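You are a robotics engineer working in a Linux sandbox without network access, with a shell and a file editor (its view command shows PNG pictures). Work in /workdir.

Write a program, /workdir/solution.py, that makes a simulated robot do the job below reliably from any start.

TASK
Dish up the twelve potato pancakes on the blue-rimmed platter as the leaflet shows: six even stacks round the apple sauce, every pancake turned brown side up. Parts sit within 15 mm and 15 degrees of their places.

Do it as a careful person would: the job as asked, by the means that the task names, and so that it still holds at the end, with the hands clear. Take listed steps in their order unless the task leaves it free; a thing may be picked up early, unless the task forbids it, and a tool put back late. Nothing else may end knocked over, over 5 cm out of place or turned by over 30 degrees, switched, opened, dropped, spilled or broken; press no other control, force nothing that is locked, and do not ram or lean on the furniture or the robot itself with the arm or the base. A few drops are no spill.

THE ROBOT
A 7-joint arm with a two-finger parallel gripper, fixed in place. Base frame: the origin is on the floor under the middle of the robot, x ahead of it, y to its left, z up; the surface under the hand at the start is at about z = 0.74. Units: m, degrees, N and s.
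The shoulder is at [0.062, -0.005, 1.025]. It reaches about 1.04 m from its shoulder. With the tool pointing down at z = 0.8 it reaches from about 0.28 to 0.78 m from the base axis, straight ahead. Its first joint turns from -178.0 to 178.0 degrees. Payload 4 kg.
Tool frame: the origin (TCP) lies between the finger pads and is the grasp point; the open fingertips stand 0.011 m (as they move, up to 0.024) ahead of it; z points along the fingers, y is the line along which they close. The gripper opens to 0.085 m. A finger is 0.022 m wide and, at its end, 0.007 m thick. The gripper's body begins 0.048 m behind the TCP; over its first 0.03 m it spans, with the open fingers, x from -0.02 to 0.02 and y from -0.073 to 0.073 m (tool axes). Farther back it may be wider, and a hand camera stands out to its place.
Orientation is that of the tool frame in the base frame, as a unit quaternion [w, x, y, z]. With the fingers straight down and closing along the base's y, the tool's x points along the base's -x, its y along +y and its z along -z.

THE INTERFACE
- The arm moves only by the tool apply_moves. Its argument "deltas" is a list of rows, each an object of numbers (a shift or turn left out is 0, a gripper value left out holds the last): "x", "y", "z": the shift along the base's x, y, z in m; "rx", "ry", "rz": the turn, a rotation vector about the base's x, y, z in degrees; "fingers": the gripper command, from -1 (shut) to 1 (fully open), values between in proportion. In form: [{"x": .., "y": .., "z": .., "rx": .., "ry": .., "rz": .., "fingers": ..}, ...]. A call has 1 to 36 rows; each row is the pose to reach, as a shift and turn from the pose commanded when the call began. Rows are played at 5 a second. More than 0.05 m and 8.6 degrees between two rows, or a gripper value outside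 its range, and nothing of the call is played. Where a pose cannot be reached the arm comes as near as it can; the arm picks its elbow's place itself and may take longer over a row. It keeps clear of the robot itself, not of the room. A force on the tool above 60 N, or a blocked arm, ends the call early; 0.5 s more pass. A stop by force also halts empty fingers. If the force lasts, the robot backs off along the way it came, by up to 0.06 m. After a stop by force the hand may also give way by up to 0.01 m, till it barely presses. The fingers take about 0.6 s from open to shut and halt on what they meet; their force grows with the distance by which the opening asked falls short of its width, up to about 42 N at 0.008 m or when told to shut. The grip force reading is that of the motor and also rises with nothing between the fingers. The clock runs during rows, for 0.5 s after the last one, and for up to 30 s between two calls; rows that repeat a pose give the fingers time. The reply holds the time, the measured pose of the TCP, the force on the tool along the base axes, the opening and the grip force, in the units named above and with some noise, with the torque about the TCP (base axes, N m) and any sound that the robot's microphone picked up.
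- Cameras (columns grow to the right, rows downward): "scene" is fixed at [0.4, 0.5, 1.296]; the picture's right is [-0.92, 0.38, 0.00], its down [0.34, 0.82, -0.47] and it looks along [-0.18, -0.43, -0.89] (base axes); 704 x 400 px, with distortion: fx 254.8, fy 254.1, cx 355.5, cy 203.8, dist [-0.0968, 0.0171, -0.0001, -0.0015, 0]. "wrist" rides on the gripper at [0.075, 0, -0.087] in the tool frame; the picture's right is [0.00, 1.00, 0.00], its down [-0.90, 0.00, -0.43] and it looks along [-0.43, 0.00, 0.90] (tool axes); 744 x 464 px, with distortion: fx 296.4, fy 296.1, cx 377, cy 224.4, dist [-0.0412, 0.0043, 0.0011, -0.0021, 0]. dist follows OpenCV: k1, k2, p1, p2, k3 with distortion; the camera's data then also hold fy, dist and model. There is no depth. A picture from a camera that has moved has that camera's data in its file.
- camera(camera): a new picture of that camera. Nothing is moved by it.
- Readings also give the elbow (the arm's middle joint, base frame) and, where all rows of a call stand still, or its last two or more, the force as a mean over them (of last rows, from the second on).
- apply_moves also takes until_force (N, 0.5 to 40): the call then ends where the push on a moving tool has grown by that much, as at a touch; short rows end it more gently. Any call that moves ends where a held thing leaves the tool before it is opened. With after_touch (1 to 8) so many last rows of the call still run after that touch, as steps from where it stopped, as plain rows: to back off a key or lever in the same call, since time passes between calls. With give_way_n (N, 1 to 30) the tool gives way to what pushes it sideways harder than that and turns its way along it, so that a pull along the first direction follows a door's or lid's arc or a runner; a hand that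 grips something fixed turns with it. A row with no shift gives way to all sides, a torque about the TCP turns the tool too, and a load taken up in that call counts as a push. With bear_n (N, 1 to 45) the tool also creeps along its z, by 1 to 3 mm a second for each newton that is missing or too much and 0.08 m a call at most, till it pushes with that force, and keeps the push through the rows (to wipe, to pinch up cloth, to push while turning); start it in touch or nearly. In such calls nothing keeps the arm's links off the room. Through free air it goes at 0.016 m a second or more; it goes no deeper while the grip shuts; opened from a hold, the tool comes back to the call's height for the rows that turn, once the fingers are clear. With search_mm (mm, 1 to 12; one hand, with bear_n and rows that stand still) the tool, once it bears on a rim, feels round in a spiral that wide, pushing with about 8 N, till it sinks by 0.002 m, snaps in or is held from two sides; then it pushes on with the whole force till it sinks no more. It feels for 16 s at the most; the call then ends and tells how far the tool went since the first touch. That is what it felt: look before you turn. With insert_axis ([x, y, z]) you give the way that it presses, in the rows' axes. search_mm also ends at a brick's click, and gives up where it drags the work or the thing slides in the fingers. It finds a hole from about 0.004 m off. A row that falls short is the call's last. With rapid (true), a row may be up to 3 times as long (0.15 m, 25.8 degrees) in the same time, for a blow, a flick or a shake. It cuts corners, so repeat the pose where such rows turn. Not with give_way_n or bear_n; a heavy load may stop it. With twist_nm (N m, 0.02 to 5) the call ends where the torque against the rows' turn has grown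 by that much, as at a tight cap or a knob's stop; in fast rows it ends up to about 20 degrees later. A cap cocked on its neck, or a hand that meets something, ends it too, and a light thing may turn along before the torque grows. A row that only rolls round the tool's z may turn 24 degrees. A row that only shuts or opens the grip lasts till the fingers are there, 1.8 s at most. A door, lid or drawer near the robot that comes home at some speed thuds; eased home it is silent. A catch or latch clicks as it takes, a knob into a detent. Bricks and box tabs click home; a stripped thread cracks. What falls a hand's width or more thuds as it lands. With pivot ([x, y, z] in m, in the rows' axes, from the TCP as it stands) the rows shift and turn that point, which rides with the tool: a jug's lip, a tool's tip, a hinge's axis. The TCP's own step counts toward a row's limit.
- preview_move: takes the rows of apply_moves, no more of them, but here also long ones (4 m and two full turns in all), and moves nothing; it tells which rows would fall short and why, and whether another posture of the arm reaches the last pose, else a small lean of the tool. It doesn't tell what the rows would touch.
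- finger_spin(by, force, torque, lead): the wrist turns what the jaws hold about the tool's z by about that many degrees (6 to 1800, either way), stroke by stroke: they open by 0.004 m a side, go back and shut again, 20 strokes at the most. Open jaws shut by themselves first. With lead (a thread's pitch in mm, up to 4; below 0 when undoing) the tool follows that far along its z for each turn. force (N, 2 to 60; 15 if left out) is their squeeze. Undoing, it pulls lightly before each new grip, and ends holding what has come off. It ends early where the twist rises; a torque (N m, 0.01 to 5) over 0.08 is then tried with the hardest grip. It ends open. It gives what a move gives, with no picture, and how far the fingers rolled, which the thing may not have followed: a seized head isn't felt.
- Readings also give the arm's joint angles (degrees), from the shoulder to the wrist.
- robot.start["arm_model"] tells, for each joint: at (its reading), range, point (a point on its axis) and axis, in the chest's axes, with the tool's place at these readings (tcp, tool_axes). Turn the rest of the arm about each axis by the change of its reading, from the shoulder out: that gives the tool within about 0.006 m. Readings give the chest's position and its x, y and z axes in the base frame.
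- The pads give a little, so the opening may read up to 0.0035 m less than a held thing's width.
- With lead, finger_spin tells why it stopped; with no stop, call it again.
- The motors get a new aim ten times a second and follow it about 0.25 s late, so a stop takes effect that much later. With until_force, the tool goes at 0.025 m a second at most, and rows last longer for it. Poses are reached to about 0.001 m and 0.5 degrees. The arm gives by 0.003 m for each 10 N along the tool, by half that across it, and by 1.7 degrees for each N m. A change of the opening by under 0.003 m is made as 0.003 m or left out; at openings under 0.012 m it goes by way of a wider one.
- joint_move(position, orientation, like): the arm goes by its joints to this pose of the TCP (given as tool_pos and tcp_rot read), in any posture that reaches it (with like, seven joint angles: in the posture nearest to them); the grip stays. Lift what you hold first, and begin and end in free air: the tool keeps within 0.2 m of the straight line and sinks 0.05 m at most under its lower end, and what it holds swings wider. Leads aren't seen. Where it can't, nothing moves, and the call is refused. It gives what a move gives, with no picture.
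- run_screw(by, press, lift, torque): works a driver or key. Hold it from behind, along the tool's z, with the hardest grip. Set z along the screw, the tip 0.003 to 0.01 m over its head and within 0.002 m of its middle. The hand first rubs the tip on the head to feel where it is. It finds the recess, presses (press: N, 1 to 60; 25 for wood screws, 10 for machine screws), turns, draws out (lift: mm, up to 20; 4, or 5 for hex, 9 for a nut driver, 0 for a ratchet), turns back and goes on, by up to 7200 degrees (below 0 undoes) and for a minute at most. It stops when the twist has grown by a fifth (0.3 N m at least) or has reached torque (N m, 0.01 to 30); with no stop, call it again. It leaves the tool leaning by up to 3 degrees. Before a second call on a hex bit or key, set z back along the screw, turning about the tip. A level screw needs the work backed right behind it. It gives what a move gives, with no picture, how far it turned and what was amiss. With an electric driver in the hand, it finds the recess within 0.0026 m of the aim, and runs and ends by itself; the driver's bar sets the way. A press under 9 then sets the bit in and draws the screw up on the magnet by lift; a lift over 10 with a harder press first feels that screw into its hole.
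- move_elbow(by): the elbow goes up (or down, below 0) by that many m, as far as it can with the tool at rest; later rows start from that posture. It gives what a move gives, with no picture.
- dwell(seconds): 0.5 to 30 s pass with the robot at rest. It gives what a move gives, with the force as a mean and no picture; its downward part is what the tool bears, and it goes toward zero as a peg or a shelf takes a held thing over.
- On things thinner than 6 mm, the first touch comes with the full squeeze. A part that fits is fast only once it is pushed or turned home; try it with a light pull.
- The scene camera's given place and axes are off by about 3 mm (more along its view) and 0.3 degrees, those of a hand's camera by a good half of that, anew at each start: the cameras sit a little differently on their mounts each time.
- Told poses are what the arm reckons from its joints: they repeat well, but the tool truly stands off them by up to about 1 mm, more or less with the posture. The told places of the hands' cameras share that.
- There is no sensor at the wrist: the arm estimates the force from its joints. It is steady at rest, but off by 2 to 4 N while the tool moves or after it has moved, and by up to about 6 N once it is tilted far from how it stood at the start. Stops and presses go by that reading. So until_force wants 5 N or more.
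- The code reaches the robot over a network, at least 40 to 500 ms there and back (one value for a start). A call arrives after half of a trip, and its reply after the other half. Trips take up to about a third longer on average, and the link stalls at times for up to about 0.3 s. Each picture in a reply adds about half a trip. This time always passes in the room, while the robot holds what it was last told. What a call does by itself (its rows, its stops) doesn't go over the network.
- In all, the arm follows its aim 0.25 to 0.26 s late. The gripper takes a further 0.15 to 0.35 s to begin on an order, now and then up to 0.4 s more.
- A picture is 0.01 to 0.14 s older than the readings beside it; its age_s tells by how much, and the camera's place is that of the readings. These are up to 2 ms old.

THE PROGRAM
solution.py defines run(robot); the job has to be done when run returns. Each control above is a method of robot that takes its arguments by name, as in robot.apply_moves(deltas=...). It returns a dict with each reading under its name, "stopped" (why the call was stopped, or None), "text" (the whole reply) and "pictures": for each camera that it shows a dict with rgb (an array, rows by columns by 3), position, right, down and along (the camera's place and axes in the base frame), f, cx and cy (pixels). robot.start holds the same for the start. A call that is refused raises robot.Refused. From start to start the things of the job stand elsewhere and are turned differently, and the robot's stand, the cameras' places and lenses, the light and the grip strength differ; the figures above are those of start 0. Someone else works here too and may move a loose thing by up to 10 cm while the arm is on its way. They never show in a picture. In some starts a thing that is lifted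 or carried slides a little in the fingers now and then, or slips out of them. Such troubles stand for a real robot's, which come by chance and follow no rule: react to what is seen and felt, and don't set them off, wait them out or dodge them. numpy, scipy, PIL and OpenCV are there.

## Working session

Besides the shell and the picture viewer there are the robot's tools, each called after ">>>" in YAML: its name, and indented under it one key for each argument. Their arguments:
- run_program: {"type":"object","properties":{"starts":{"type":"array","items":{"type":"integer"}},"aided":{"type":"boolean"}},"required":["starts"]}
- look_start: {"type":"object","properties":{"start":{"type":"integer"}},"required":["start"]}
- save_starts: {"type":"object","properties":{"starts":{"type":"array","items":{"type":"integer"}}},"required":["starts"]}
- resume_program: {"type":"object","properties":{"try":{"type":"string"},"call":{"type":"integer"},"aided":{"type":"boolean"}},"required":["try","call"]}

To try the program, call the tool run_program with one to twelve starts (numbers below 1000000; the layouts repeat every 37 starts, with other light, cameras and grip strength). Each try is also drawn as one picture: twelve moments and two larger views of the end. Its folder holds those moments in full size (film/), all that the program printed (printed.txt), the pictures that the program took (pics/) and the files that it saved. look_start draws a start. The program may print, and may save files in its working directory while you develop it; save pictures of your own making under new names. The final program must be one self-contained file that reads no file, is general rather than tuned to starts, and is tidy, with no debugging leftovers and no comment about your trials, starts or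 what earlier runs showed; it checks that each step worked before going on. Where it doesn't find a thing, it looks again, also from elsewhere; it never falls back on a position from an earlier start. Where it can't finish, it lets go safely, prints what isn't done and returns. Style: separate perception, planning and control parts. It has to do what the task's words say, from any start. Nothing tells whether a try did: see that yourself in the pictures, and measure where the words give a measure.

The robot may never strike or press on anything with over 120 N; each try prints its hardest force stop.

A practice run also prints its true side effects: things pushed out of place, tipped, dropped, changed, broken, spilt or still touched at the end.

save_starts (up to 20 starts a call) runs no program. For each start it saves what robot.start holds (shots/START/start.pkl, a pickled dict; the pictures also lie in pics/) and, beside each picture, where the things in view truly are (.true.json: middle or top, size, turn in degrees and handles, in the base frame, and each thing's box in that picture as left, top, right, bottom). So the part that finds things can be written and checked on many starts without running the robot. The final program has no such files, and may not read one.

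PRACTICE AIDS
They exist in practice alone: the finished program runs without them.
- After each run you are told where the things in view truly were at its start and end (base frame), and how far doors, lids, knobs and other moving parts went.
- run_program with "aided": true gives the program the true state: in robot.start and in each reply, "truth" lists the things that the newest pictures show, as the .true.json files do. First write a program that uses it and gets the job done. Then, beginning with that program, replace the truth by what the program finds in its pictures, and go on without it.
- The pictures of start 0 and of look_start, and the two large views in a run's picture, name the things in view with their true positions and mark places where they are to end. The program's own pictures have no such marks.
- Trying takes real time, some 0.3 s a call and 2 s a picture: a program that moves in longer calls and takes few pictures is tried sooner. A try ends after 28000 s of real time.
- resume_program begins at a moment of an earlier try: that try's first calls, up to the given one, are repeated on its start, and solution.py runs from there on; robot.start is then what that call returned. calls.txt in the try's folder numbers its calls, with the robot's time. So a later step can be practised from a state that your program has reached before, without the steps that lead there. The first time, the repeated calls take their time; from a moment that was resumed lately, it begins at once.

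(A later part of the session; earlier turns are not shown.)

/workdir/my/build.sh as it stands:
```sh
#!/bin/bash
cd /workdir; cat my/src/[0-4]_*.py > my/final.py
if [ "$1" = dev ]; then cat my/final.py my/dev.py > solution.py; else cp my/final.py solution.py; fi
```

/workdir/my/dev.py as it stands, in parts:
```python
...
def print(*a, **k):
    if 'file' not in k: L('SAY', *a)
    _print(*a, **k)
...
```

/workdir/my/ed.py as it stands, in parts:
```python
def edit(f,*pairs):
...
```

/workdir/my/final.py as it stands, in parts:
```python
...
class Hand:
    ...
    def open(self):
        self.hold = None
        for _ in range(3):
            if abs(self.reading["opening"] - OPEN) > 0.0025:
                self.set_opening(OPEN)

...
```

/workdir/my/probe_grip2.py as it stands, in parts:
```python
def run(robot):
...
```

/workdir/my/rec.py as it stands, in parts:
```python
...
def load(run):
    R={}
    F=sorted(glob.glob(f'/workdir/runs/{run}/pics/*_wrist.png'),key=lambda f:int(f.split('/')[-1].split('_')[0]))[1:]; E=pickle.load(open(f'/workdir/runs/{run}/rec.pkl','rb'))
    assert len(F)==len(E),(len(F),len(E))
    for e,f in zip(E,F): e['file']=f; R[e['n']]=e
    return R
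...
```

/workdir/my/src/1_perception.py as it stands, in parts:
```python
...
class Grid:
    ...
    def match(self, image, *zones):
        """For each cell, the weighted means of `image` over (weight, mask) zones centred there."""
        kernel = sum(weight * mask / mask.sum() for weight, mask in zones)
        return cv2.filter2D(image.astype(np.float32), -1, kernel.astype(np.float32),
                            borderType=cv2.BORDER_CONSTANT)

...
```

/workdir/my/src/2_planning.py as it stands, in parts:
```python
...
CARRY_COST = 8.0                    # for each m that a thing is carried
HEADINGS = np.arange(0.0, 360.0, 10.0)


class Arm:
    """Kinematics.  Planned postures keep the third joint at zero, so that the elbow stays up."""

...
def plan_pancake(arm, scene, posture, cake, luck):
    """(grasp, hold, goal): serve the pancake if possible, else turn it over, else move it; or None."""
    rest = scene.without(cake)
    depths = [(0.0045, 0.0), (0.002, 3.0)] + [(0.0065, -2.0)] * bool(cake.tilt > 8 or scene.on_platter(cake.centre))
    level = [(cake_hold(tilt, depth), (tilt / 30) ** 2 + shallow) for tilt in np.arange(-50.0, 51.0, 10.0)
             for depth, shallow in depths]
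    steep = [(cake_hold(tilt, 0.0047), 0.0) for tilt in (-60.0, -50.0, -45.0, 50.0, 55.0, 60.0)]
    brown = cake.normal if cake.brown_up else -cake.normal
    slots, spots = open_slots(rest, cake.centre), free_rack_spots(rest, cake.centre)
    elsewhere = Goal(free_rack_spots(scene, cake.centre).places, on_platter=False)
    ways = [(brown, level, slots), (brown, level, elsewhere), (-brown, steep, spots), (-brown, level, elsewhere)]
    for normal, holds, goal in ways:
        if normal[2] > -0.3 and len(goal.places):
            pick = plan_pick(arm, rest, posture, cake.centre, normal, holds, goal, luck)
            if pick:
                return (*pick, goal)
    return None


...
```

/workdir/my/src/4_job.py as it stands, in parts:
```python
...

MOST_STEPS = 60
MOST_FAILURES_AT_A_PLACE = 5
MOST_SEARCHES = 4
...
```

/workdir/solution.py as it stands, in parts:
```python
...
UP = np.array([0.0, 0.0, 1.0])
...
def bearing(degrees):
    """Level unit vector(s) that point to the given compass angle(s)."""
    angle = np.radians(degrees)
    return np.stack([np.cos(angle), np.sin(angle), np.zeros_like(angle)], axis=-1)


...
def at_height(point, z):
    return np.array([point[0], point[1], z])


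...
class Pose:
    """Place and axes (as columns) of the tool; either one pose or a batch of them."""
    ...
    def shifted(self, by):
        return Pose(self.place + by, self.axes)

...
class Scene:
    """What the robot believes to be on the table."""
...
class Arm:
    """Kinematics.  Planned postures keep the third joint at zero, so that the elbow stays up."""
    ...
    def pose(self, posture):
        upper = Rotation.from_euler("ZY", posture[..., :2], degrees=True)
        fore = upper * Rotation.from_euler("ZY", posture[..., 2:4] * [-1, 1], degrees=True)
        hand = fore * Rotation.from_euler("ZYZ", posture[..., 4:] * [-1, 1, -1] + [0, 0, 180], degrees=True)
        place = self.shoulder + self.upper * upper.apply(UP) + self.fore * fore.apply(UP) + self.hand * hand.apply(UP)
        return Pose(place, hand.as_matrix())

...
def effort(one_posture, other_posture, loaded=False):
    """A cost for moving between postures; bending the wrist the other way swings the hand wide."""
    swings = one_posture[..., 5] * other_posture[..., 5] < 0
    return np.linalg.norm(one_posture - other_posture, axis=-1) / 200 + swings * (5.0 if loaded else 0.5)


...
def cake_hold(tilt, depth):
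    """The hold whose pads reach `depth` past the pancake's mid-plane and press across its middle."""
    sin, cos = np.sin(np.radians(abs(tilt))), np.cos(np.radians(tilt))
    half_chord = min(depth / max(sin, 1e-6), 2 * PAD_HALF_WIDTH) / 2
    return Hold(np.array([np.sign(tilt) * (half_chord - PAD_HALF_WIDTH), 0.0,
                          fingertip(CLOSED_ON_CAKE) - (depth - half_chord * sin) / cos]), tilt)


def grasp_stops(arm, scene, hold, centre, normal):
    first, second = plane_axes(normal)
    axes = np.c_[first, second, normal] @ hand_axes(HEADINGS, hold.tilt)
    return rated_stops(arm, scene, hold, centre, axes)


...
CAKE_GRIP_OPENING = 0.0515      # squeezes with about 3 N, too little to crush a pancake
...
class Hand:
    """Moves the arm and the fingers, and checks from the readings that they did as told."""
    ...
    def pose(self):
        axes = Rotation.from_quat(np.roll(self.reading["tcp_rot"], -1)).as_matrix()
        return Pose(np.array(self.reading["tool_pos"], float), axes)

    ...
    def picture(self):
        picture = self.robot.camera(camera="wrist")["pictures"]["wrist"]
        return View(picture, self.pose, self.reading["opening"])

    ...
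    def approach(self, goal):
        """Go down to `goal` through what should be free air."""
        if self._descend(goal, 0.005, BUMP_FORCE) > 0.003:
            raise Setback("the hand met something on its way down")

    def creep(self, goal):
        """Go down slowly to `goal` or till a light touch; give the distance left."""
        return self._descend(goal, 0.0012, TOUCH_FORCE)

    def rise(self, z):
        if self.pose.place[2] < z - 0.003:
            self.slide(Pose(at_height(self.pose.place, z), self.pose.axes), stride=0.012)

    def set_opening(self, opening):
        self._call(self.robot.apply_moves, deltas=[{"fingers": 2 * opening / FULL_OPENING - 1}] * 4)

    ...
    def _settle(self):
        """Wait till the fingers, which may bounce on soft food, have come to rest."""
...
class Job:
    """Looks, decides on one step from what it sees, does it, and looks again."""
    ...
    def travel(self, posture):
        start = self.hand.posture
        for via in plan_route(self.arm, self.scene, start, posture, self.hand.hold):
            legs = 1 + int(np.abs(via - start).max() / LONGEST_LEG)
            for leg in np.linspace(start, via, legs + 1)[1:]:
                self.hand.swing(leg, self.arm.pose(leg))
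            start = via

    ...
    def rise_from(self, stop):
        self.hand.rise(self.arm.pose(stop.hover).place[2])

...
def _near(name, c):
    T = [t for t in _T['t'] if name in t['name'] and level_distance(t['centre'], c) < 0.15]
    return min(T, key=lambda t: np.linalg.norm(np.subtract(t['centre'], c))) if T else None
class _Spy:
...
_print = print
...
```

```bash
cd /workdir && ls runs/018_start5 | head; sed -n '705,714p' runs/018_start5/calls.txt | cut -c1-300; cat my/crop.py | head -20; ls my; grep -A5 "^\(656\|705\|683\) .*find_food" runs/018_start5/log.txt | cut -c1-110
```

```text
calls.txt
film
film.png
log.txt
pics
printed.txt
rec.pkl
solution.py
705 1409.0 s camera
706 1411.0 s joint_move
707 1413.5 s apply_moves
708 1413.8 s camera
709 1417.9 s apply_moves
710 1420.8 s apply_moves
711 1422.1 s dwell
712 1423.3 s dwell
713 1425.3 s apply_moves
714 1427.7 s apply_moves
import sys
exec(open('/workdir/my/rec.py').read().split("if __name__")[0])
ims=[]
for a in sys.argv[1:]:
    run,ns=a.split(':'); R=load(run)
    for n in map(int,ns.split(',')):
        im=cv2.imread(R[n]['file'])[130:400,220:530]; im=cv2.resize(im,None,fx=1.2,fy=1.2); cv2.putText(im,run[4:]+' '+str(n),(5,18),0,0.6,(0,255,255),2); ims.append(im)
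while len(ims)%4: ims.append(ims[0]*0)
cv2.imwrite('/workdir/my/m.png',np.vstack([np.hstack(ims[i:i+4]) for i in range(0,len(ims),4)]))
a.png
build.sh
c.sh
cam.py
col.npy
col.py
col2.py
crop.py
data.py
dev.py
ed.py
final.py
geo.py
kin.py
leaf.png
leaf.py
lib.py
m.png
m2.png
mont.py
pale.py
perc_heap.py
picks.py
probe_grip.py
probe_grip2.py
probe_odd.py
prof.py
rec.py
sab.py
sauce.npy
sauce.py
slips.py
src
src_014
src_017
stat.py
te.py
tf.py
tile.py
tile_a.png
tile_b.png
tile_c.png
tilew.py
tl.py
tl2.py
tl3.py
tm.py
tp.py
tplan.py
tplan2.py
tq.py
tq1.py
trim.py
ts.py
z.py
656 1314s find_food cup None
      [ 418.2 -372.2  764. ] L1 B tilt 0 mis 0.10 v2 sk0 err [ 1.2 -1.2  0. ] tilt 0
      [ 450.3 -287.9  764. ] L1 B tilt 0 mis 0.14 v2 sk0 err [ 1.3 -2.9  0. ] tilt 0 (0.1s)
656 1314s plan_pancake hd -40 tilt 10 holdtilt -10 cost 2.4 platter [ 420.6 -374.3  782.2] (0.4s)
657 1318s   . swing [0.4215, -0.3747, 0.8365] [-46  47   0  75   1  68   5] F [0.8, -1.3, -2.3] op 0.0724 0.1 
658 1320s   . approach [0.4202, -0.3741, 0.7984] [-46  50   0  78   1  62   5] F [1.0, -0.9, -2.3] op 0.0724 0
--
683 1364s find_food cup None
      [ 449.9 -283.8  764. ] L1 B tilt 0 mis 0.14 v2 sk0 err [0.9 1.2 0. ] tilt 0
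      [ 418.5 -369.8  764. ] L1 B tilt 0 mis 0.15 v2 sk0 err [1.5 3.2 0. ] tilt 0 (0.1s)
683 1364s plan_pancake hd -70 tilt 20 holdtilt -20 cost 2.3 platter [ 450.7 -285.9  783.1] (0.5s)
684 1370s   . swing [0.4504, -0.2861, 0.8371] [-42  48   1  76 -10  74 -23] F [0.1, -0.8, -1.2] op 0.072 0.1 d
685 1372s   . approach [0.4514, -0.2854, 0.7998] [-42  52   1  77 -10  70 -23] F [-1.6, 0.7, 0.2] op 0.072 0.0
--
705 1409s find_food cup None
      [ 419.1 -373.4  764. ] L1 B tilt 0 mis 0.11 v2 sk0 err [ 2.1 -0.4  0. ] tilt 0 (0.0s)
705 1409s plan_pancake hd -50 tilt 10 holdtilt -10 cost 2.2 platter [ 421.1 -375.9  782.2] (0.3s)
706 1411s   . swing [0.4218, -0.3752, 0.8357] [-46  48   0  75  -1  68  -3] F [2.8, -0.2, -3.8] op 0.072 0.0 d
707 1414s   . approach [0.4209, -0.3757, 0.7998] [-46  50   1  77  -1  63  -3] F [-1.5, -1.1, 0.1] op 0.072 0.
708 1414s lies_as_believed True (0.0s)
```

```bash
cd /workdir && python3 my/rec.py 018_start5 519 602 659 708 686 497
```

```text
(no output)
```

View /workdir/my/m.png

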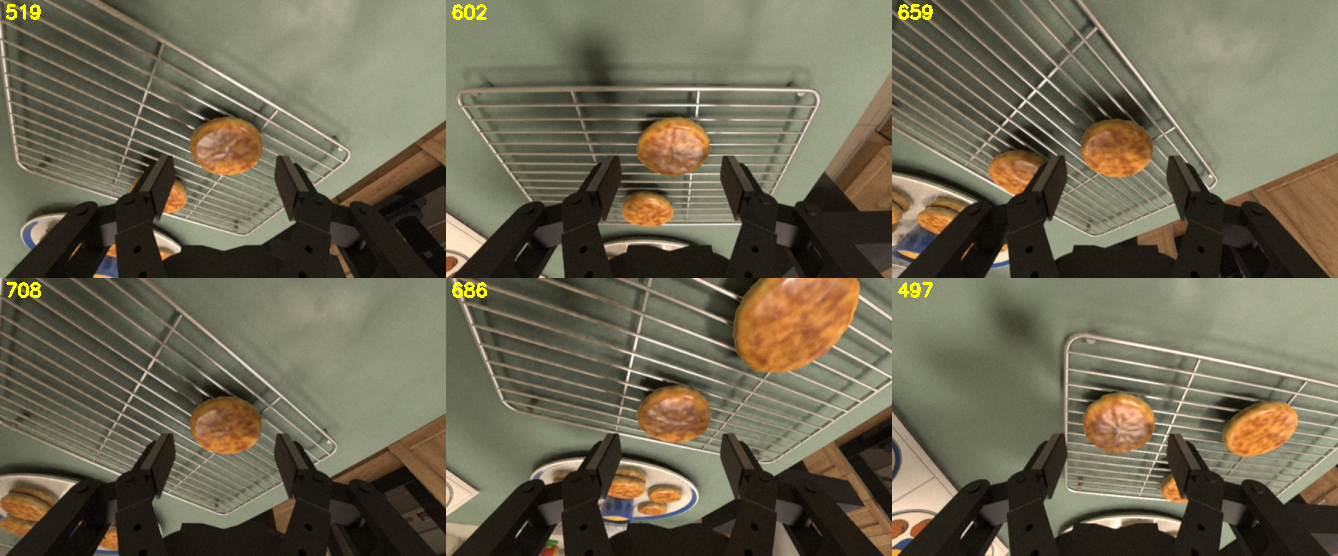

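```bash
cd /workdir && python3 my/picks.py '011*' '012*' '014*' '016*' '017*' '018*' > /tmp/p.txt; python3 - <<'E'
import re,collections,numpy as np
S=collections.defaultdict(list); run=''
for l in open('/tmp/p.txt'):
    if re.match(r'\d+_start',l): run=l.strip(); continue
    m=re.match(r'(\d+) (\w+) t(\S+)/(\S+) z(\d+) dz (\S+) (\S+) F (\S+) (\S+) g (\S+) n\d(.*)',l)
    if not m or abs(abs(float(m[4]))-float(m[3]))>1: continue
    sab=run[:3] in('014','016','017')
    surf='rack' if float(m[5])>777 else 'table' if float(m[5])<766.5 else 'platter'
    S[surf,float(m[4])].append((float(m[7])-float(m[6]),float(m[10]),'proper' in m[11],('slipped' in m[11]) if not sab else np.nan,float(m[6])))
for k in sorted(S):
    A=np.array(S[k],float); print(k,len(A),'rise med %.1f p90 %.1f max %.1f'%(np.median(A[:,0]),np.percentile(A[:,0],90),A[:,0].max()),'g med %.1f p90 %.1f'%(np.median(A[:,1]),np.percentile(A[:,1],90)),'noprop',int(A[:,2].sum()),'slip',int(np.nansum(A[:,3])),'of',int(np.isfinite(A[:,3]).sum()))
A=np.vstack([np.array(S[k],float) for k in S if k[0]=='rack' and abs(k[1])<=20]); A=A[np.isfinite(A[:,3])&(A[:,2]==0)]
for lo,hi in ((0,2),(2,3),(3,3.5),(3.5,4),(4,4.5),(4.5,9)):
    m=(A[:,1]>=lo)&(A[:,1]<hi); print('g',lo,hi,m.sum(),'slips',A[m,3].sum(),'rise',A[m,0].mean().round(1))
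E
cat my/probe_grip2.py | head -60
```

```text
('platter', -30.0) 1 rise med -1.1 p90 -1.1 max -1.1 g med 2.9 p90 2.9 noprop 0 slip 0 of 0
('platter', -20.0) 5 rise med 0.4 p90 0.5 max 0.5 g med 1.4 p90 2.9 noprop 0 slip 0 of 0
('platter', -10.0) 12 rise med 0.3 p90 1.5 max 4.1 g med 3.0 p90 6.0 noprop 1 slip 0 of 0
('platter', 0.0) 11 rise med 0.8 p90 1.2 max 1.5 g med 3.0 p90 7.4 noprop 0 slip 0 of 0
('platter', 10.0) 3 rise med 0.8 p90 2.5 max 2.9 g med 2.6 p90 4.3 noprop 1 slip 0 of 0
('platter', 30.0) 1 rise med 0.7 p90 0.7 max 0.7 g med 2.4 p90 2.4 noprop 0 slip 0 of 0
('rack', -50.0) 130 rise med 0.6 p90 0.9 max 1.2 g med 3.2 p90 4.6 noprop 0 slip 8 of 86
('rack', -45.0) 27 rise med 0.5 p90 1.0 max 1.2 g med 3.1 p90 4.9 noprop 0 slip 1 of 19
('rack', -20.0) 7 rise med 0.1 p90 0.8 max 1.0 g med 2.7 p90 3.3 noprop 1 slip 0 of 3
('rack', -10.0) 159 rise med 0.8 p90 1.8 max 5.8 g med 3.1 p90 4.6 noprop 15 slip 10 of 95
('rack', 0.0) 171 rise med 0.9 p90 1.3 max 1.9 g med 3.1 p90 4.5 noprop 0 slip 4 of 100
('rack', 10.0) 67 rise med 0.9 p90 2.6 max 5.8 g med 3.3 p90 5.1 noprop 7 slip 4 of 30
('rack', 20.0) 6 rise med 0.8 p90 1.2 max 1.3 g med 2.9 p90 3.8 noprop 0 slip 0 of 2
('rack', 55.0) 1 rise med 0.0 p90 0.0 max 0.0 g med 3.3 p90 3.3 noprop 0 slip 0 of 1
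('rack', 60.0) 7 rise med 0.5 p90 1.1 max 1.5 g med 3.6 p90 5.2 noprop 0 slip 1 of 4
('table', -20.0) 2 rise med 0.8 p90 0.8 max 0.8 g med 3.8 p90 4.8 noprop 0 slip 0 of 0
('table', -10.0) 6 rise med 1.0 p90 1.4 max 1.4 g med 3.1 p90 3.6 noprop 0 slip 0 of 4
('table', 0.0) 10 rise med 0.8 p90 1.3 max 1.8 g med 3.1 p90 4.2 noprop 0 slip 0 of 6
('table', 10.0) 3 rise med 1.0 p90 1.2 max 1.3 g med 3.7 p90 4.1 noprop 0 slip 0 of 3
('table', 20.0) 7 rise med 1.0 p90 1.1 max 1.2 g med 2.9 p90 4.0 noprop 0 slip 1 of 4
('table', 30.0) 1 rise med 0.9 p90 0.9 max 0.9 g med 3.1 p90 3.1 noprop 0 slip 0 of 1
g 0 2 8 slips 0.0 rise -0.1
g 2 3 56 slips 1.0 rise 0.6
g 3 3.5 65 slips 1.0 rise 0.8
g 3.5 4 45 slips 3.0 rise 1.0
g 4 4.5 22 slips 1.0 rise 1.1
g 4.5 9 21 slips 10.0 rise 1.4

def run(robot):
    job = Job(_Spy(robot)); job.free_hand(); job.survey(); hand = job.hand; sc = job.scene; R = hand.robot
    cakes = [c for c in sc.pancakes if c.tilt < 3 and c.centre[2] > 0.76]
    variants = VARIANTS; k = 0; res = {v: [] for v in variants}
    def cmd(ws): return R.apply_moves(deltas=[{'fingers': 2 * w / 0.085 - 1} for w in ws])
    def tr(r): return '%s%.1f/%.1f' % ('!' if r['stopped'] else '', 1000 * r['opening'], r['grasp_force'])
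    for c in cakes:
        used = []
        for rep in range(3):
            v = variants[k % len(variants)]; w, again, depth = v
            try:
                hand.picture(); t = _near('fried', c.centre); centre = np.array(t['centre']) if t and level_distance(t['centre'], c.centre) < 0.04 else c.centre
                hold = cake_hold(0.0, depth); st = grasp_stops(job.arm, sc.without(c), hold, centre, UP)
                if not len(st.cost): break
                off = sum(10 * (np.abs(st.pose.axes[:, :, 1] @ u) > 0.6) for u in used)
                g = st[np.argmin(st.cost + off)]; used.append(g.pose.axes[:, 1]); k += 1
                job.travel(g.hover); hand.approach(g.pose.shifted(0.017 * UP)); hand.picture(); t = _near('fried', c.centre)
                if t is None or level_distance(t['centre'], centre) > 0.004: job.rise_from(g); continue
                hand.creep(g.pose); r = cmd([w] * 4); s = [tr(r)]
                for _ in range(3):
                    r = cmd([w] * 4) if again and r['stopped'] else R.dwell(seconds=0.5); s.append(tr(r))
                r = R.apply_moves(deltas=[{'z': z} for z in (0.002, 0.005, 0.009, 0.012, 0.012)]); s.append('L' + tr(r)); hand.reading = r
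                r = R.dwell(seconds=1.0); s.append(tr(r)); hand.reading = r
                res[v].append(' '.join(s))
                hand.creep(g.pose.shifted(0.001 * UP)); hand.open(); job.rise_from(g)
            except Setback as e:
                res[v].append(str(e)); hand.open(); hand.rise(0.85)
    for v in variants:
        _print(v); _print('\n'.join('  ' + x for x in res[v]))
```

```bash
cd /workdir && awk '/_start/{r=$1} /slipped/ && r!~/^01[467]/{print r,$1,$2,$3,"dz",$6,$7,"F",$9,$10,"g",$12}' /tmp/p.txt; cat > my/probe_tilt.py <<'E'

def run(robot):
    job = Job.__new__(Job); job.hand = hand = Hand(_Spy(robot)); job.arm = Arm(pickle.load(open('/workdir/shots/5/start.pkl', 'rb')) if 'arm_model' not in robot.start else robot.start)
    job.scene = sc = Scene(platter=np.array([0.462, -0.051, 0.746]), cup=np.array([0.462, -0.051, 0.766])); job.failed_at = []
    R = hand.robot; centre = np.array([0.419, -0.373, 0.764]); hand.open()
    for tilt, depth, shift in VARIANTS:
        out = []
        for hd in HDS:
            try:
                hand.picture(); t = _near('fried', centre)
                if t: centre = np.array(t['centre'])
                hold = cake_hold(tilt, depth)
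                if shift:
                    s = np.sign(tilt) * shift; hold.centre = hold.centre + [-s, 0, -abs(s) * np.tan(np.radians(abs(tilt)))]
                st = grasp_stops(job.arm, sc, hold, at_height(centre, 0.764), UP)
                g = st[np.argmin(st.cost + 10 * (1 - st.pose.axes[:, :, 1] @ bearing(hd - 90.0)) + effort(hand.posture, st.hover))]
                job.travel(g.hover); hand.approach(g.pose.shifted(0.017 * UP)); hand.creep(g.pose); z = hand.pose.place[2]
                hand.set_opening(CAKE_GRIP_OPENING); hand._settle(); a = hand.reading
                hand.reading = r = R.apply_moves(deltas=[{'z': v} for v in (0.002, 0.006, 0.011, 0.015, 0.015)]); hand.reading = r = R.dwell(seconds=0.5)
                out.append('%.1f/%.1f%s' % (1000 * (a['tool_pos'][2] - z), a['grasp_force'], '' if r['grasp_force'] > 0.5 else 'X'))
                if r['grasp_force'] > 0.5: hand.creep(Pose(np.array(a['tool_pos']) + 0.001 * UP, g.pose.axes))
                hand.open(); job.rise_from(g)
            except Setback as e:
                out.append(str(e)[:20]); hand.open(); hand.rise(0.85)
        _print(tilt, depth, shift, ' '.join(out))
E
my/build.sh dev; echo 'VARIANTS=[(-10.,0.0045,0),(0.,0.0045,0),(-10.,0.0045,0.006),(-20.,0.0045,0),(-5.,0.0045,0),(-30.,0.0045,0)];HDS=[-90,-60,-40,0,40,-50]' >> solution.py; cat my/probe_tilt.py >> solution.py
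```

```text
011_start1 237 plat t10/-10 dz 0.3 1.4 F -1.1 1.2 g 2.9
011_start2 96 plat t0/0 dz -0.3 0.4 F 0.9 2.0 g 3.9
011_start32 380 plat t10/-10 dz -0.4 1.2 F 0.6 2.4 g 4.5
011_start4 56 plat t10/-10 dz 0.0 1.0 F -1.4 1.1 g 3.5
012_start10 135 plat t10/10 dz 0.1 1.3 F -1.0 1.0 g 9.7
012_start10 222 TURN t50/-50 dz 0.0 0.9 F 0.2 2.9 g 5.7
012_start11 76 plat t10/10 dz 0.9 3.2 F -0.5 3.2 g 5.2
012_start11 306 plat t10/-10 dz -0.4 0.7 F -0.2 2.5 g 3.4
012_start13 358 TURN t50/-50 dz -0.3 0.5 F 0.0 0.8 g 6.9
012_start7 299 TURN t50/-50 dz 0.2 0.7 F 0.7 0.8 g 13.4
012_start8 137 plat t20/20 dz 0.1 1.2 F 2.5 3.8 g 2.8
012_start8 283 TURN t50/-50 dz -0.6 0.0 F -0.4 1.5 g 2.8
012_start9 123 plat t0/0 dz -0.0 -0.4 F 0.3 2.1 g 8.4
012_start9 217 TURN t45/-45 dz 0.5 1.0 F 1.5 3.0 g 3.1
012_start9 264 plat t0/0 dz -0.3 0.9 F 1.0 2.5 g 3.7
012_start9 296 TURN t50/-50 dz 0.2 -0.1 F 0.5 -0.9 g 1.9
012_start9 384 plat t10/10 dz 0.2 1.1 F -1.0 1.8 g 19.0
012_start9 481 TURN t60/60 dz 0.2 0.3 F 0.3 0.5 g 6.2
012_start9 512 TURN t50/-50 dz -0.4 0.1 F 1.3 1.5 g 5.9
012_start9 542 plat t0/0 dz -0.0 0.2 F -0.2 -0.8 g 5.2
018_start19 216 plat t10/-10 dz -0.1 2.4 F 0.4 2.7 g 5.0
018_start24 363 TURN t50/-50 dz -0.8 -0.3 F 1.9 3.1 g 3.5
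018_start35 197 TURN t50/-50 dz 0.3 0.8 F 1.1 2.2 g 2.5
018_start5 110 plat t10/-10 dz 0.0 2.4 F -1.5 3.4 g 4.7
018_start5 140 plat t10/10 dz 0.3 0.9 F 0.4 2.5 g 5.5
018_start5 442 plat t10/-10 dz -0.1 1.3 F 0.3 2.0 g 4.5
018_start5 516 plat t10/-10 dz 0.1 1.2 F -0.6 0.8 g 4.2
018_start5 569 plat t10/-10 dz 0.1 1.8 F -2.2 1.2 g 4.6
018_start5 599 plat t10/-10 dz 0.6 1.4 F -0.5 -0.9 g 4.7
```

>>> resume_program:
  try: "018_start5"
  call: 705
  aided: true

```text
start 5: the program ran to its end; ended at 2302 s after 435 calls; force stops 0; side effects: none; picture: runs/019_start5/film.png
truly, at the start (base frame, m): round platter middle [0.462, -0.051, 0.748], turned -95.0 degrees; apple sauce cup middle [0.633, -0.2, 0.76], turned -87.0 degrees; fried potato pancake middle [0.361, 0.307, 0.764], turned 105.0 degrees; fried potato pancake middle [0.408, 0.195, 0.764], turned -40.0 degrees; fried potato pancake middle [0.492, 0.29, 0.764], turned 7.0 degrees; fried potato pancake middle [0.497, 0.2, 0.764], turned 54.0 degrees; fried potato pancake middle [0.575, 0.354, 0.758], turned 16.0 degrees; fried potato pancake middle [0.587, 0.205, 0.764], turned 148.0 degrees; fried potato pancake middle [0.355, -0.285, 0.764], turned -168.0 degrees; fried potato pancake middle [0.532, -0.473, 0.746], turned -161.0 degrees; fried potato pancake middle [0.445, -0.285, 0.764], turned -74.0 degrees; fried potato pancake middle [0.445, -0.375, 0.764], turned -27.0 degrees; fried potato pancake middle [0.535, -0.224, 0.757], turned -144.0 degrees; fried potato pancake middle [0.538, -0.356, 0.764], turned -112.0 degrees; draining rack middle [0.495, 0.245, 0.749], turned -87.0 degrees; draining rack middle [0.445, -0.33, 0.749], turned -90.0 degrees
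truly, at the end (base frame, m): round platter middle [0.462, -0.051, 0.748], turned -95.0 degrees; apple sauce cup middle [0.461, -0.05, 0.766], turned -76.0 degrees; fried potato pancake middle [0.462, 0.033, 0.764], turned 44.0 degrees; fried potato pancake middle [0.391, -0.011, 0.752], turned -89.0 degrees; fried potato pancake middle [0.393, -0.092, 0.752], turned 23.0 degrees; fried potato pancake middle [0.53, -0.009, 0.752], turned 34.0 degrees; fried potato pancake middle [0.461, 0.034, 0.752], turned -136.0 degrees; fried potato pancake middle [0.531, -0.01, 0.764], turned -7.0 degrees; fried potato pancake middle [0.464, -0.129, 0.764], turned -114.0 degrees; fried potato pancake middle [0.533, -0.091, 0.752], turned -110.0 degrees; fried potato pancake middle [0.394, -0.092, 0.764], turned 1.0 degrees; fried potato pancake middle [0.423, -0.382, 0.764], turned 120.0 degrees; fried potato pancake middle [0.464, -0.13, 0.752], turned -125.0 degrees; fried potato pancake middle [0.533, -0.089, 0.764], turned -63.0 degrees; draining rack middle [0.445, -0.33, 0.749], turned -90.0 degrees
-10.0 0.0045 0 1.1/2.0 0.7/2.8 1.0/2.2 1.3/5.5X 1.0/2.5 0.5/2.8
0.0 0.0045 0 1.2/2.9 1.1/2.7 1.0/3.0 0.4/2.7 0.5/2.6 0.6/2.1
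-10.0 0.0045 0.006 0.8/3.0 1.0/2.8 0.6/3.7 1.0/2.6 0.4/2.2 0.9/2.8
-20.0 0.0045 0 0.2/2.3 0.6/2.4 0.8/3.0 0.2/2.2 1.0/2.7 0.8/1.7
-5.0 0.0045 0 0.8/3.1 1.0/3.0 1.0/2.5 0.8/2.2 0.2/2.3 0.6/2.5
-30.0 0.0045 0 0.7/2.9 1.5/2.5 0.7/2.9 0.7/3.0 0.6/2.8 -0.1/2.8
```

```bash
cd /workdir && sed -i 's/^                if shift:$/                if shift: hold.centre = hold.centre + [shift, 0, 0.0007]\n                if 0:/' my/probe_tilt.py && my/build.sh dev && echo 'VARIANTS=[(t,0.0045,s) for t in (-10.,0.,-20.) for s in (0.002,-0.002)]+[(-50.,0.0047,0.001)];HDS=[-90,-60,-40,0,40,-50,-75,-20]' >> solution.py && cat my/probe_tilt.py >> solution.py && grep -n "if shift" -A2 solution.py
```

```text
1589:                if shift: hold.centre = hold.centre + [shift, 0, 0.0007]
1590-                if 0:
1591-                    s = np.sign(tilt) * shift; hold.centre = hold.centre + [-s, 0, -abs(s) * np.tan(np.radians(abs(tilt)))]
```

>>> resume_program:
  try: "018_start5"
  call: 705
  aided: true

```text
start 5: the program ran to its end; ended at 2791 s after 678 calls; force stops 0; side effects: none; picture: runs/020_start5/film.png
truly, at the start (base frame, m): round platter middle [0.462, -0.051, 0.748], turned -95.0 degrees; apple sauce cup middle [0.633, -0.2, 0.76], turned -87.0 degrees; fried potato pancake middle [0.361, 0.307, 0.764], turned 105.0 degrees; fried potato pancake middle [0.408, 0.195, 0.764], turned -40.0 degrees; fried potato pancake middle [0.492, 0.29, 0.764], turned 7.0 degrees; fried potato pancake middle [0.497, 0.2, 0.764], turned 54.0 degrees; fried potato pancake middle [0.575, 0.354, 0.758], turned 16.0 degrees; fried potato pancake middle [0.587, 0.205, 0.764], turned 148.0 degrees; fried potato pancake middle [0.355, -0.285, 0.764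], turned -168.0 degrees; fried potato pancake middle [0.532, -0.473, 0.746], turned -161.0 degrees; fried potato pancake middle [0.445, -0.285, 0.764], turned -74.0 degrees; fried potato pancake middle [0.445, -0.375, 0.764], turned -27.0 degrees; fried potato pancake middle [0.535, -0.224, 0.757], turned -144.0 degrees; fried potato pancake middle [0.538, -0.356, 0.764], turned -112.0 degrees; draining rack middle [0.495, 0.245, 0.749], turned -87.0 degrees; draining rack middle [0.445, -0.33, 0.749], turned -90.0 degrees
truly, at the end (base frame, m): round platter middle [0.462, -0.051, 0.748], turned -95.0 degrees; apple sauce cup middle [0.461, -0.05, 0.766], turned -76.0 degrees; fried potato pancake middle [0.462, 0.033, 0.764], turned 44.0 degrees; fried potato pancake middle [0.391, -0.011, 0.752], turned -89.0 degrees; fried potato pancake middle [0.393, -0.092, 0.752], turned 23.0 degrees; fried potato pancake middle [0.53, -0.009, 0.752], turned 34.0 degrees; fried potato pancake middle [0.461, 0.034, 0.752], turned -136.0 degrees; fried potato pancake middle [0.531, -0.01, 0.764], turned -7.0 degrees; fried potato pancake middle [0.464, -0.129, 0.764], turned -114.0 degrees; fried potato pancake middle [0.533, -0.091, 0.752], turned -110.0 degrees; fried potato pancake middle [0.394, -0.092, 0.764], turned 1.0 degrees; fried potato pancake middle [0.423, -0.391, 0.764], turned -34.0 degrees; fried potato pancake middle [0.464, -0.13, 0.752], turned -125.0 degrees; fried potato pancake middle [0.533, -0.089, 0.764], turned -63.0 degrees; draining rack middle [0.445, -0.33, 0.749], turned -90.0 degrees
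-10.0 0.0045 0.002 3.5/3.6X 0.7/2.7 0.3/2.8 0.1/5.9X 0.3/0.3X 0.9/2.1 0.8/2.4 4.3/2.3X
-10.0 0.0045 -0.002 3.3/3.0X 4.0/2.9X 5.0/1.7X 1.1/4.5 0.9/2.2 0.8/2.2 0.6/2.3 4.7/2.5X
0.0 0.0045 0.002 0.7/2.8 1.2/3.0 1.2/3.1 0.9/3.0 1.1/3.3 0.9/2.7 0.8/2.4 0.6/3.0
0.0 0.0045 -0.002 0.7/2.5 1.0/2.9 0.8/3.2 0.1/2.7 0.9/2.9X 0.8/2.3 0.6/2.8 0.6/2.3
-20.0 0.0045 0.002 1.0/2.6 -0.3/3.6 0.6/2.2 -0.1/2.1 0.9/2.9 0.7/2.7 0.9/2.5 -0.1/3.2
-20.0 0.0045 -0.002 1.0/2.3 0.4/3.1 0.0/2.5 0.0/2.4 1.2/2.4 0.5/2.1 1.1/2.2 1.1/2.7
-50.0 0.0047 0.001 0.7/2.3 0.5/2.1 0.7/2.8 0.9/2.6 0.2/3.2 0.9/2.4 0.2/3.4 0.5/2.6
```

```bash
cd /workdir && python3 - <<'E'
import sys; sys.path.insert(0,'my')
from ed import edit
edit('src/2_planning.py',
("""    level = [(cake_hold(tilt, depth), (tilt / 30) ** 2 + shallow) for tilt in np.arange(-50.0, 51.0, 10.0)
             for depth, shallow in depths]
    steep = [(cake_hold(tilt, 0.0047), 0.0) for tilt in (-60.0, -50.0, -45.0, 50.0, 55.0, 60.0)]
""","""    level = [(cake_hold(tilt, depth), (tilt / 30) ** 2 + cost) for tilt in SERVING_TILTS for depth, cost in depths]
    steep = [(cake_hold(tilt, 0.0047), 0.0) for tilt in TURNING_TILTS]
"""),
("HEADINGS = np.arange(0.0, 360.0, 10.0)\n","""HEADINGS = np.arange(0.0, 360.0, 10.0)
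# The pads bear with their whole end or with a corner; slightly tilted, they would catch too little of the edge.
SERVING_TILTS = (-50.0, -40.0, -30.0, -20.0, 0.0, 20.0, 30.0, 40.0, 50.0)
TURNING_TILTS = (-60.0, -50.0, -45.0, 50.0, 55.0, 60.0)
"""))
edit('src/4_job.py',("MOST_STEPS = 60","MOST_STEPS = 70"),("MOST_FAILURES_AT_A_PLACE = 5","MOST_FAILURES_AT_A_PLACE = 8"))
E
my/build.sh; awk 'length>120{print FILENAME": "FNR": "length}' solution.py; python3 -c "import solution" && md5sum solution.py && rm -rf my/src_020 && cp -r my/src my/src_020
cat > my/endview.py <<'E'
"""montage of the last platter picture of each run"""
import sys,glob,cv2,numpy as np
ims=[]
for d in sorted(sum([glob.glob('/workdir/runs/'+p) for p in sys.argv[1:]],[]),key=lambda d:int(d.split('start')[-1])):
    f=sorted(glob.glob(d+'/pics/*_wrist.png'),key=lambda f:int(f.split('/')[-1].split('_')[0]))[-1]
    im=cv2.imread(f)[0:360,120:520].copy(); cv2.putText(im,d.split('_')[-1],(5,20),0,0.7,(0,255,255),2); ims.append(cv2.resize(im,None,fx=0.85,fy=0.85,interpolation=cv2.INTER_AREA))
c=min(4,len(ims)) if len(ims)!=6 else 3
while len(ims)%c: ims.append(ims[0]*0)
cv2.imwrite('/workdir/my/m.png',np.vstack([np.hstack(ims[i:i+c]) for i in range(0,len(ims),c)]))
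E
```

```text
282da4917bfef0ed1fcea1e798ce875f  solution.py
```

>>> run_program:
  starts: [42,37,51,52,58,60]

```text
start 42: the program ran to its end; ended at 925 s after 452 calls; force stops 0; side effects: none; picture: runs/021_start42/film.png
truly, at the start (base frame, m): round platter middle [0.462, -0.051, 0.748], turned -95.0 degrees; apple sauce cup middle [0.633, -0.2, 0.76], turned -87.0 degrees; fried potato pancake middle [0.361, 0.307, 0.764], turned 105.0 degrees; fried potato pancake middle [0.408, 0.195, 0.764], turned -40.0 degrees; fried potato pancake middle [0.492, 0.29, 0.764], turned 7.0 degrees; fried potato pancake middle [0.497, 0.2, 0.764], turned 54.0 degrees; fried potato pancake middle [0.575, 0.354, 0.758], turned 16.0 degrees; fried potato pancake middle [0.587, 0.205, 0.764], turned 148.0 degrees; fried potato pancake middle [0.355, -0.285, 0.764], turned -168.0 degrees; fried potato pancake middle [0.532, -0.473, 0.746], turned -161.0 degrees; fried potato pancake middle [0.445, -0.285, 0.764], turned -74.0 degrees; fried potato pancake middle [0.445, -0.375, 0.764], turned -27.0 degrees; fried potato pancake middle [0.535, -0.224, 0.757], turned -144.0 degrees; fried potato pancake middle [0.538, -0.356, 0.764], turned -112.0 degrees; pancake platter leaflet middle [0.826, -0.151, 0.873], turned -84.0 degrees; draining rack middle [0.495, 0.245, 0.749], turned -87.0 degrees
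truly, at the end (base frame, m): round platter middle [0.462, -0.051, 0.748], turned -95.0 degrees; apple sauce cup middle [0.462, -0.049, 0.766], turned -76.0 degrees; fried potato pancake middle [0.531, -0.008, 0.752], turned 76.0 degrees; fried potato pancake middle [0.462, 0.03, 0.764], turned 118.0 degrees; fried potato pancake middle [0.393, -0.01, 0.764], turned 73.0 degrees; fried potato pancake middle [0.461, 0.031, 0.752], turned 15.0 degrees; fried potato pancake middle [0.394, -0.09, 0.764], turned -174.0 degrees; fried potato pancake middle [0.532, -0.008, 0.764], turned 19.0 degrees; fried potato pancake middle [0.465, -0.129, 0.764], turned -93.0 degrees; fried potato pancake middle [0.391, -0.01, 0.752], turned 91.0 degrees; fried potato pancake middle [0.534, -0.089, 0.752], turned -44.0 degrees; fried potato pancake middle [0.534, -0.088, 0.764], turned -32.0 degrees; fried potato pancake middle [0.464, -0.13, 0.752], turned -124.0 degrees; fried potato pancake middle [0.393, -0.092, 0.752], turned -156.0 degrees; draining rack middle [0.445, -0.33, 0.749], turned -90.0 degrees; draining rack middle [0.494, 0.244, 0.749], turned -87.0 degrees
Looking again, because a pancake is not where it was seen.
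Looking again, because the thing to take is not where it was seen.
Done: six stacks round the apple sauce.

start 37: the program ran to its end; ended at 872 s after 406 calls; force stops 0; side effects: none; picture: runs/021_start37/film.png
truly, at the start (base frame, m): round platter middle [0.501, 0.201, 0.748], turned -47.0 degrees; apple sauce cup middle [0.714, 0.253, 0.76], turned -38.0 degrees; fried potato pancake middle [0.197, 0.349, 0.764], turned -39.0 degrees; fried potato pancake middle [0.266, 0.292, 0.764], turned 8.0 degrees; fried potato pancake middle [0.253, 0.418, 0.764], turned 55.0 degrees; fried potato pancake middle [0.323, 0.362, 0.764], turned 102.0 degrees; fried potato pancake middle [0.28, 0.546, 0.758], turned 100.0 degrees; fried potato pancake middle [0.38, 0.432, 0.764], turned -164.0 degrees; fried potato pancake middle [0.579, -0.01, 0.764], turned -124.0 degrees; fried potato pancake middle [0.669, -0.102, 0.764], turned 72.0 degrees; fried potato pancake middle [0.635, 0.127, 0.763], turned 56.0 degrees; fried potato pancake middle [0.706, -0.011, 0.764], turned 17.0 degrees; fried potato pancake middle [0.742, 0.159, 0.76], turned 62.0 degrees; fried potato pancake middle [0.813, -0.064, 0.746], turned -36.0 degrees; draining rack middle [0.675, 0.021, 0.749], turned -46.0 degrees; draining rack middle [0.288, 0.39, 0.749], turned -39.0 degrees
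truly, at the end (base frame, m): round platter middle [0.501, 0.201, 0.748], turned -47.0 degrees; apple sauce cup middle [0.5, 0.2, 0.766], turned 22.0 degrees; fried potato pancake middle [0.423, 0.179, 0.752], turned -90.0 degrees; fried potato pancake middle [0.423, 0.18, 0.764], turned 72.0 degrees; fried potato pancake middle [0.481, 0.123, 0.764], turned 23.0 degrees; fried potato pancake middle [0.443, 0.257, 0.752], turned 62.0 degrees; fried potato pancake middle [0.443, 0.258, 0.764], turned 106.0 degrees; fried potato pancake middle [0.52, 0.28, 0.764], turned -103.0 degrees; fried potato pancake middle [0.559, 0.144, 0.764], turned -67.0 degrees; fried potato pancake middle [0.48, 0.122, 0.752], turned 112.0 degrees; fried potato pancake middle [0.558, 0.144, 0.752], turned 47.0 degrees; fried potato pancake middle [0.578, 0.224, 0.764], turned 9.0 degrees; fried potato pancake middle [0.52, 0.279, 0.752], turned -33.0 degrees; fried potato pancake middle [0.579, 0.223, 0.752], turned -17.0 degrees; draining rack middle [0.675, 0.021, 0.749], turned -46.0 degrees; draining rack middle [0.288, 0.39, 0.749], turned -39.0 degrees
Done: six stacks round the apple sauce.

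start 51: the program ran to its end; ended at 802 s after 414 calls; force stops 0; side effects: none; picture: runs/021_start51/film.png
truly, at the start (base frame, m): round platter middle [0.5, 0.368, 0.748], turned -47.0 degrees; apple sauce cup middle [0.733, 0.377, 0.76], turned -42.0 degrees; fried potato pancake middle [0.118, 0.518, 0.756], turned -13.0 degrees; fried potato pancake middle [0.278, 0.486, 0.764], turned 14.0 degrees; fried potato pancake middle [0.251, 0.61, 0.764], turned 61.0 degrees; fried potato pancake middle [0.327, 0.561, 0.764], turned 108.0 degrees; fried potato pancake middle [0.273, 0.693, 0.764], turned 74.0 degrees; fried potato pancake middle [0.376, 0.637, 0.764], turned -158.0 degrees; fried potato pancake middle [0.594, 0.12, 0.764], turned -123.0 degrees; fried potato pancake middle [0.727, -0.014, 0.746], turned 76.0 degrees; fried potato pancake middle [0.637, 0.203, 0.764], turned 140.0 degrees; fried potato pancake middle [0.721, 0.12, 0.764], turned 18.0 degrees; fried potato pancake middle [0.695, 0.298, 0.76], turned 142.0 degrees; fried potato pancake middle [0.846, 0.135, 0.746], turned -64.0 degrees; draining rack middle [0.689, 0.152, 0.749], turned -45.0 degrees
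truly, at the end (base frame, m): round platter middle [0.5, 0.368, 0.748], turned -47.0 degrees; apple sauce cup middle [0.503, 0.369, 0.766], turned 18.0 degrees; fried potato pancake middle [0.425, 0.348, 0.764], turned -161.0 degrees; fried potato pancake middle [0.481, 0.291, 0.764], turned 116.0 degrees; fried potato pancake middle [0.522, 0.447, 0.764], turned 54.0 degrees; fried potato pancake middle [0.444, 0.426, 0.752], turned 130.0 degrees; fried potato pancake middle [0.521, 0.447, 0.752], turned 54.0 degrees; fried potato pancake middle [0.444, 0.427, 0.764], turned -4.0 degrees; fried potato pancake middle [0.578, 0.39, 0.764], turned 174.0 degrees; fried potato pancake middle [0.425, 0.348, 0.752], turned 127.0 degrees; fried potato pancake middle [0.481, 0.29, 0.752], turned 149.0 degrees; fried potato pancake middle [0.559, 0.313, 0.764], turned 7.0 degrees; fried potato pancake middle [0.558, 0.311, 0.752], turned 136.0 degrees; fried potato pancake middle [0.581, 0.39, 0.752], turned -54.0 degrees; draining rack middle [0.69, 0.152, 0.749], turned -45.0 degrees; draining rack middle [0.289, 0.586, 0.749], turned -33.0 degrees
Done: six stacks round the apple sauce.

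start 52: the program ran to its end; ended at 867 s after 410 calls; force stops 0; side effects: none; picture: runs/021_start52/film.png
truly, at the start (base frame, m): round platter middle [0.496, 0.278, 0.748], turned -52.0 degrees; apple sauce cup middle [0.718, 0.315, 0.76], turned -45.0 degrees; fried potato pancake middle [0.16, 0.457, 0.764], turned -52.0 degrees; fried potato pancake middle [0.215, 0.386, 0.764], turned -5.0 degrees; fried potato pancake middle [0.231, 0.512, 0.764], turned 42.0 degrees; fried potato pancake middle [0.286, 0.441, 0.764], turned 89.0 degrees; fried potato pancake middle [0.302, 0.567, 0.764], turned 136.0 degrees; fried potato pancake middle [0.357, 0.496, 0.764], turned -177.0 degrees; fried potato pancake middle [0.582, 0.045, 0.764], turned -123.0 degrees; fried potato pancake middle [0.804, 0.137, 0.764], turned -22.0 degrees; fried potato pancake middle [0.646, 0.109, 0.764], turned -29.0 degrees; fried potato pancake middle [0.709, 0.045, 0.764], turned 18.0 degrees; fried potato pancake middle [0.71, 0.172, 0.764], turned 65.0 degrees; fried potato pancake middle [0.877, 0.085, 0.746], turned -52.0 degrees; draining rack middle [0.258, 0.476, 0.749], turned -52.0 degrees
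truly, at the end (base frame, m): round platter middle [0.496, 0.278, 0.748], turned -52.0 degrees; apple sauce cup middle [0.498, 0.278, 0.766], turned 15.0 degrees; fried potato pancake middle [0.519, 0.356, 0.752], turned -63.0 degrees; fried potato pancake middle [0.417, 0.261, 0.764], turned 96.0 degrees; fried potato pancake middle [0.519, 0.357, 0.764], turned 49.0 degrees; fried potato pancake middle [0.439, 0.34, 0.752], turned 58.0 degrees; fried potato pancake middle [0.417, 0.26, 0.752], turned 67.0 degrees; fried potato pancake middle [0.442, 0.341, 0.764], turned -106.0 degrees; fried potato pancake middle [0.477, 0.199, 0.764], turned -176.0 degrees; fried potato pancake middle [0.477, 0.199, 0.752], turned 37.0 degrees; fried potato pancake middle [0.555, 0.221, 0.752], turned -1.0 degrees; fried potato pancake middle [0.575, 0.3, 0.764], turned 28.0 degrees; fried potato pancake middle [0.573, 0.3, 0.752], turned 86.0 degrees; fried potato pancake middle [0.556, 0.225, 0.764], turned -82.0 degrees; draining rack middle [0.678, 0.077, 0.749], turned -45.0 degrees; draining rack middle [0.258, 0.476, 0.749], turned -52.0 degrees
Done: six stacks round the apple sauce.

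start 58: the program ran to its end; ended at 968 s after 484 calls; force stops 0; side effects: none; picture: runs/021_start58/film.png
truly, at the start (base frame, m): round platter middle [0.423, 0.281, 0.748], turned -44.0 degrees; apple sauce cup middle [0.634, 0.331, 0.76], turned -40.0 degrees; fried potato pancake middle [0.059, 0.493, 0.757], turned 69.0 degrees; fried potato pancake middle [0.151, 0.37, 0.764], turned -5.0 degrees; fried potato pancake middle [0.166, 0.497, 0.764], turned 42.0 degrees; fried potato pancake middle [0.221, 0.426, 0.764], turned 89.0 degrees; fried potato pancake middle [0.276, 0.604, 0.757], turned 26.0 degrees; fried potato pancake middle [0.292, 0.482, 0.764], turned -177.0 degrees; fried potato pancake middle [0.502, 0.058, 0.764], turned -127.0 degrees; fried potato pancake middle [0.685, 0.132, 0.764], turned 122.0 degrees; fried potato pancake middle [0.57, 0.118, 0.764], turned -33.0 degrees; fried potato pancake middle [0.629, 0.05, 0.764], turned 14.0 degrees; fried potato pancake middle [0.605, 0.201, 0.764], turned -136.0 degrees; fried potato pancake middle [0.774, 0.051, 0.746], turned -38.0 degrees; draining rack middle [0.193, 0.461, 0.749], turned -52.0 degrees; pancake platter leaflet middle [0.653, 0.598, 0.873], turned -44.0 degrees
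truly, at the end (base frame, m): round platter middle [0.423, 0.281, 0.748], turned -44.0 degrees; apple sauce cup middle [0.423, 0.282, 0.766], turned -30.0 degrees; fried potato pancake middle [0.346, 0.26, 0.752], turned 114.0 degrees; fried potato pancake middle [0.345, 0.26, 0.764], turned -50.0 degrees; fried potato pancake middle [0.344, 0.26, 0.776], turned 54.0 degrees; fried potato pancake middle [0.365, 0.339, 0.764], turned 61.0 degrees; fried potato pancake middle [0.364, 0.339, 0.752], turned -42.0 degrees; fried potato pancake middle [0.443, 0.36, 0.764], turned 109.0 degrees; fried potato pancake middle [0.403, 0.206, 0.764], turned 165.0 degrees; fried potato pancake middle [0.443, 0.36, 0.752], turned 165.0 degrees; fried potato pancake middle [0.481, 0.226, 0.752], turned -3.0 degrees; fried potato pancake middle [0.482, 0.227, 0.764], turned 17.0 degrees; fried potato pancake middle [0.501, 0.304, 0.752], turned -136.0 degrees; fried potato pancake middle [0.404, 0.205, 0.752], turned -108.0 degrees; draining rack middle [0.6, 0.084, 0.749], turned -49.0 degrees; draining rack middle [0.193, 0.461, 0.749], turned -52.0 degrees
Not done: 8 of 12 pancakes are in their places, brown side up.

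start 60: the program ran to its end; ended at 987 s after 499 calls; force stops 0; side effects: none; picture: runs/021_start60/film.png
truly, at the start (base frame, m): round platter middle [0.547, 0.263, 0.748], turned -47.0 degrees; apple sauce cup middle [0.752, 0.283, 0.76], turned -48.0 degrees; fried potato pancake middle [0.195, 0.393, 0.764], turned 31.0 degrees; fried potato pancake middle [0.307, 0.339, 0.764], turned 1.0 degrees; fried potato pancake middle [0.31, 0.466, 0.764], turned 48.0 degrees; fried potato pancake middle [0.372, 0.401, 0.764], turned 95.0 degrees; fried potato pancake middle [0.348, 0.581, 0.759], turned -177.0 degrees; fried potato pancake middle [0.437, 0.464, 0.764], turned -171.0 degrees; fried potato pancake middle [0.609, 0.008, 0.764], turned -120.0 degrees; fried potato pancake middle [0.697, -0.074, 0.764], turned 156.0 degrees; fried potato pancake middle [0.668, 0.075, 0.764], turned -26.0 degrees; fried potato pancake middle [0.736, 0.015, 0.764], turned 21.0 degrees; fried potato pancake middle [0.811, 0.141, 0.76], turned 153.0 degrees; fried potato pancake middle [0.881, 0.064, 0.746], turned 50.0 degrees; draining rack middle [0.341, 0.434, 0.749], turned -46.0 degrees; side plate middle [0.279, 0.364, 0.569], turned -45.0 degrees
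truly, at the end (base frame, m): round platter middle [0.547, 0.263, 0.748], turned -47.0 degrees; apple sauce cup middle [0.546, 0.262, 0.766], turned 11.0 degrees; fried potato pancake middle [0.469, 0.242, 0.752], turned 21.0 degrees; fried potato pancake middle [0.49, 0.321, 0.764], turned 94.0 degrees; fried potato pancake middle [0.567, 0.343, 0.764], turned -108.0 degrees; fried potato pancake middle [0.489, 0.321, 0.752], turned 67.0 degrees; fried potato pancake middle [0.568, 0.343, 0.752], turned 170.0 degrees; fried potato pancake middle [0.469, 0.243, 0.764], turned -91.0 degrees; fried potato pancake middle [0.527, 0.186, 0.764], turned -44.0 degrees; fried potato pancake middle [0.625, 0.286, 0.752], turned 173.0 degrees; fried potato pancake middle [0.605, 0.206, 0.752], turned 4.0 degrees; fried potato pancake middle [0.625, 0.287, 0.764], turned -103.0 degrees; fried potato pancake middle [0.528, 0.187, 0.752], turned -127.0 degrees; fried potato pancake middle [0.605, 0.208, 0.764], turned 21.0 degrees; draining rack middle [0.702, 0.045, 0.749], turned -42.0 degrees; draining rack middle [0.341, 0.434, 0.749], turned -46.0 degrees
Looking again, because the load slipped out of the fingers.
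Looking again, because the load slipped out of the fingers.
Looking again, because the thing to take is not where it was seen.
Done: six stacks round the apple sauce.
```

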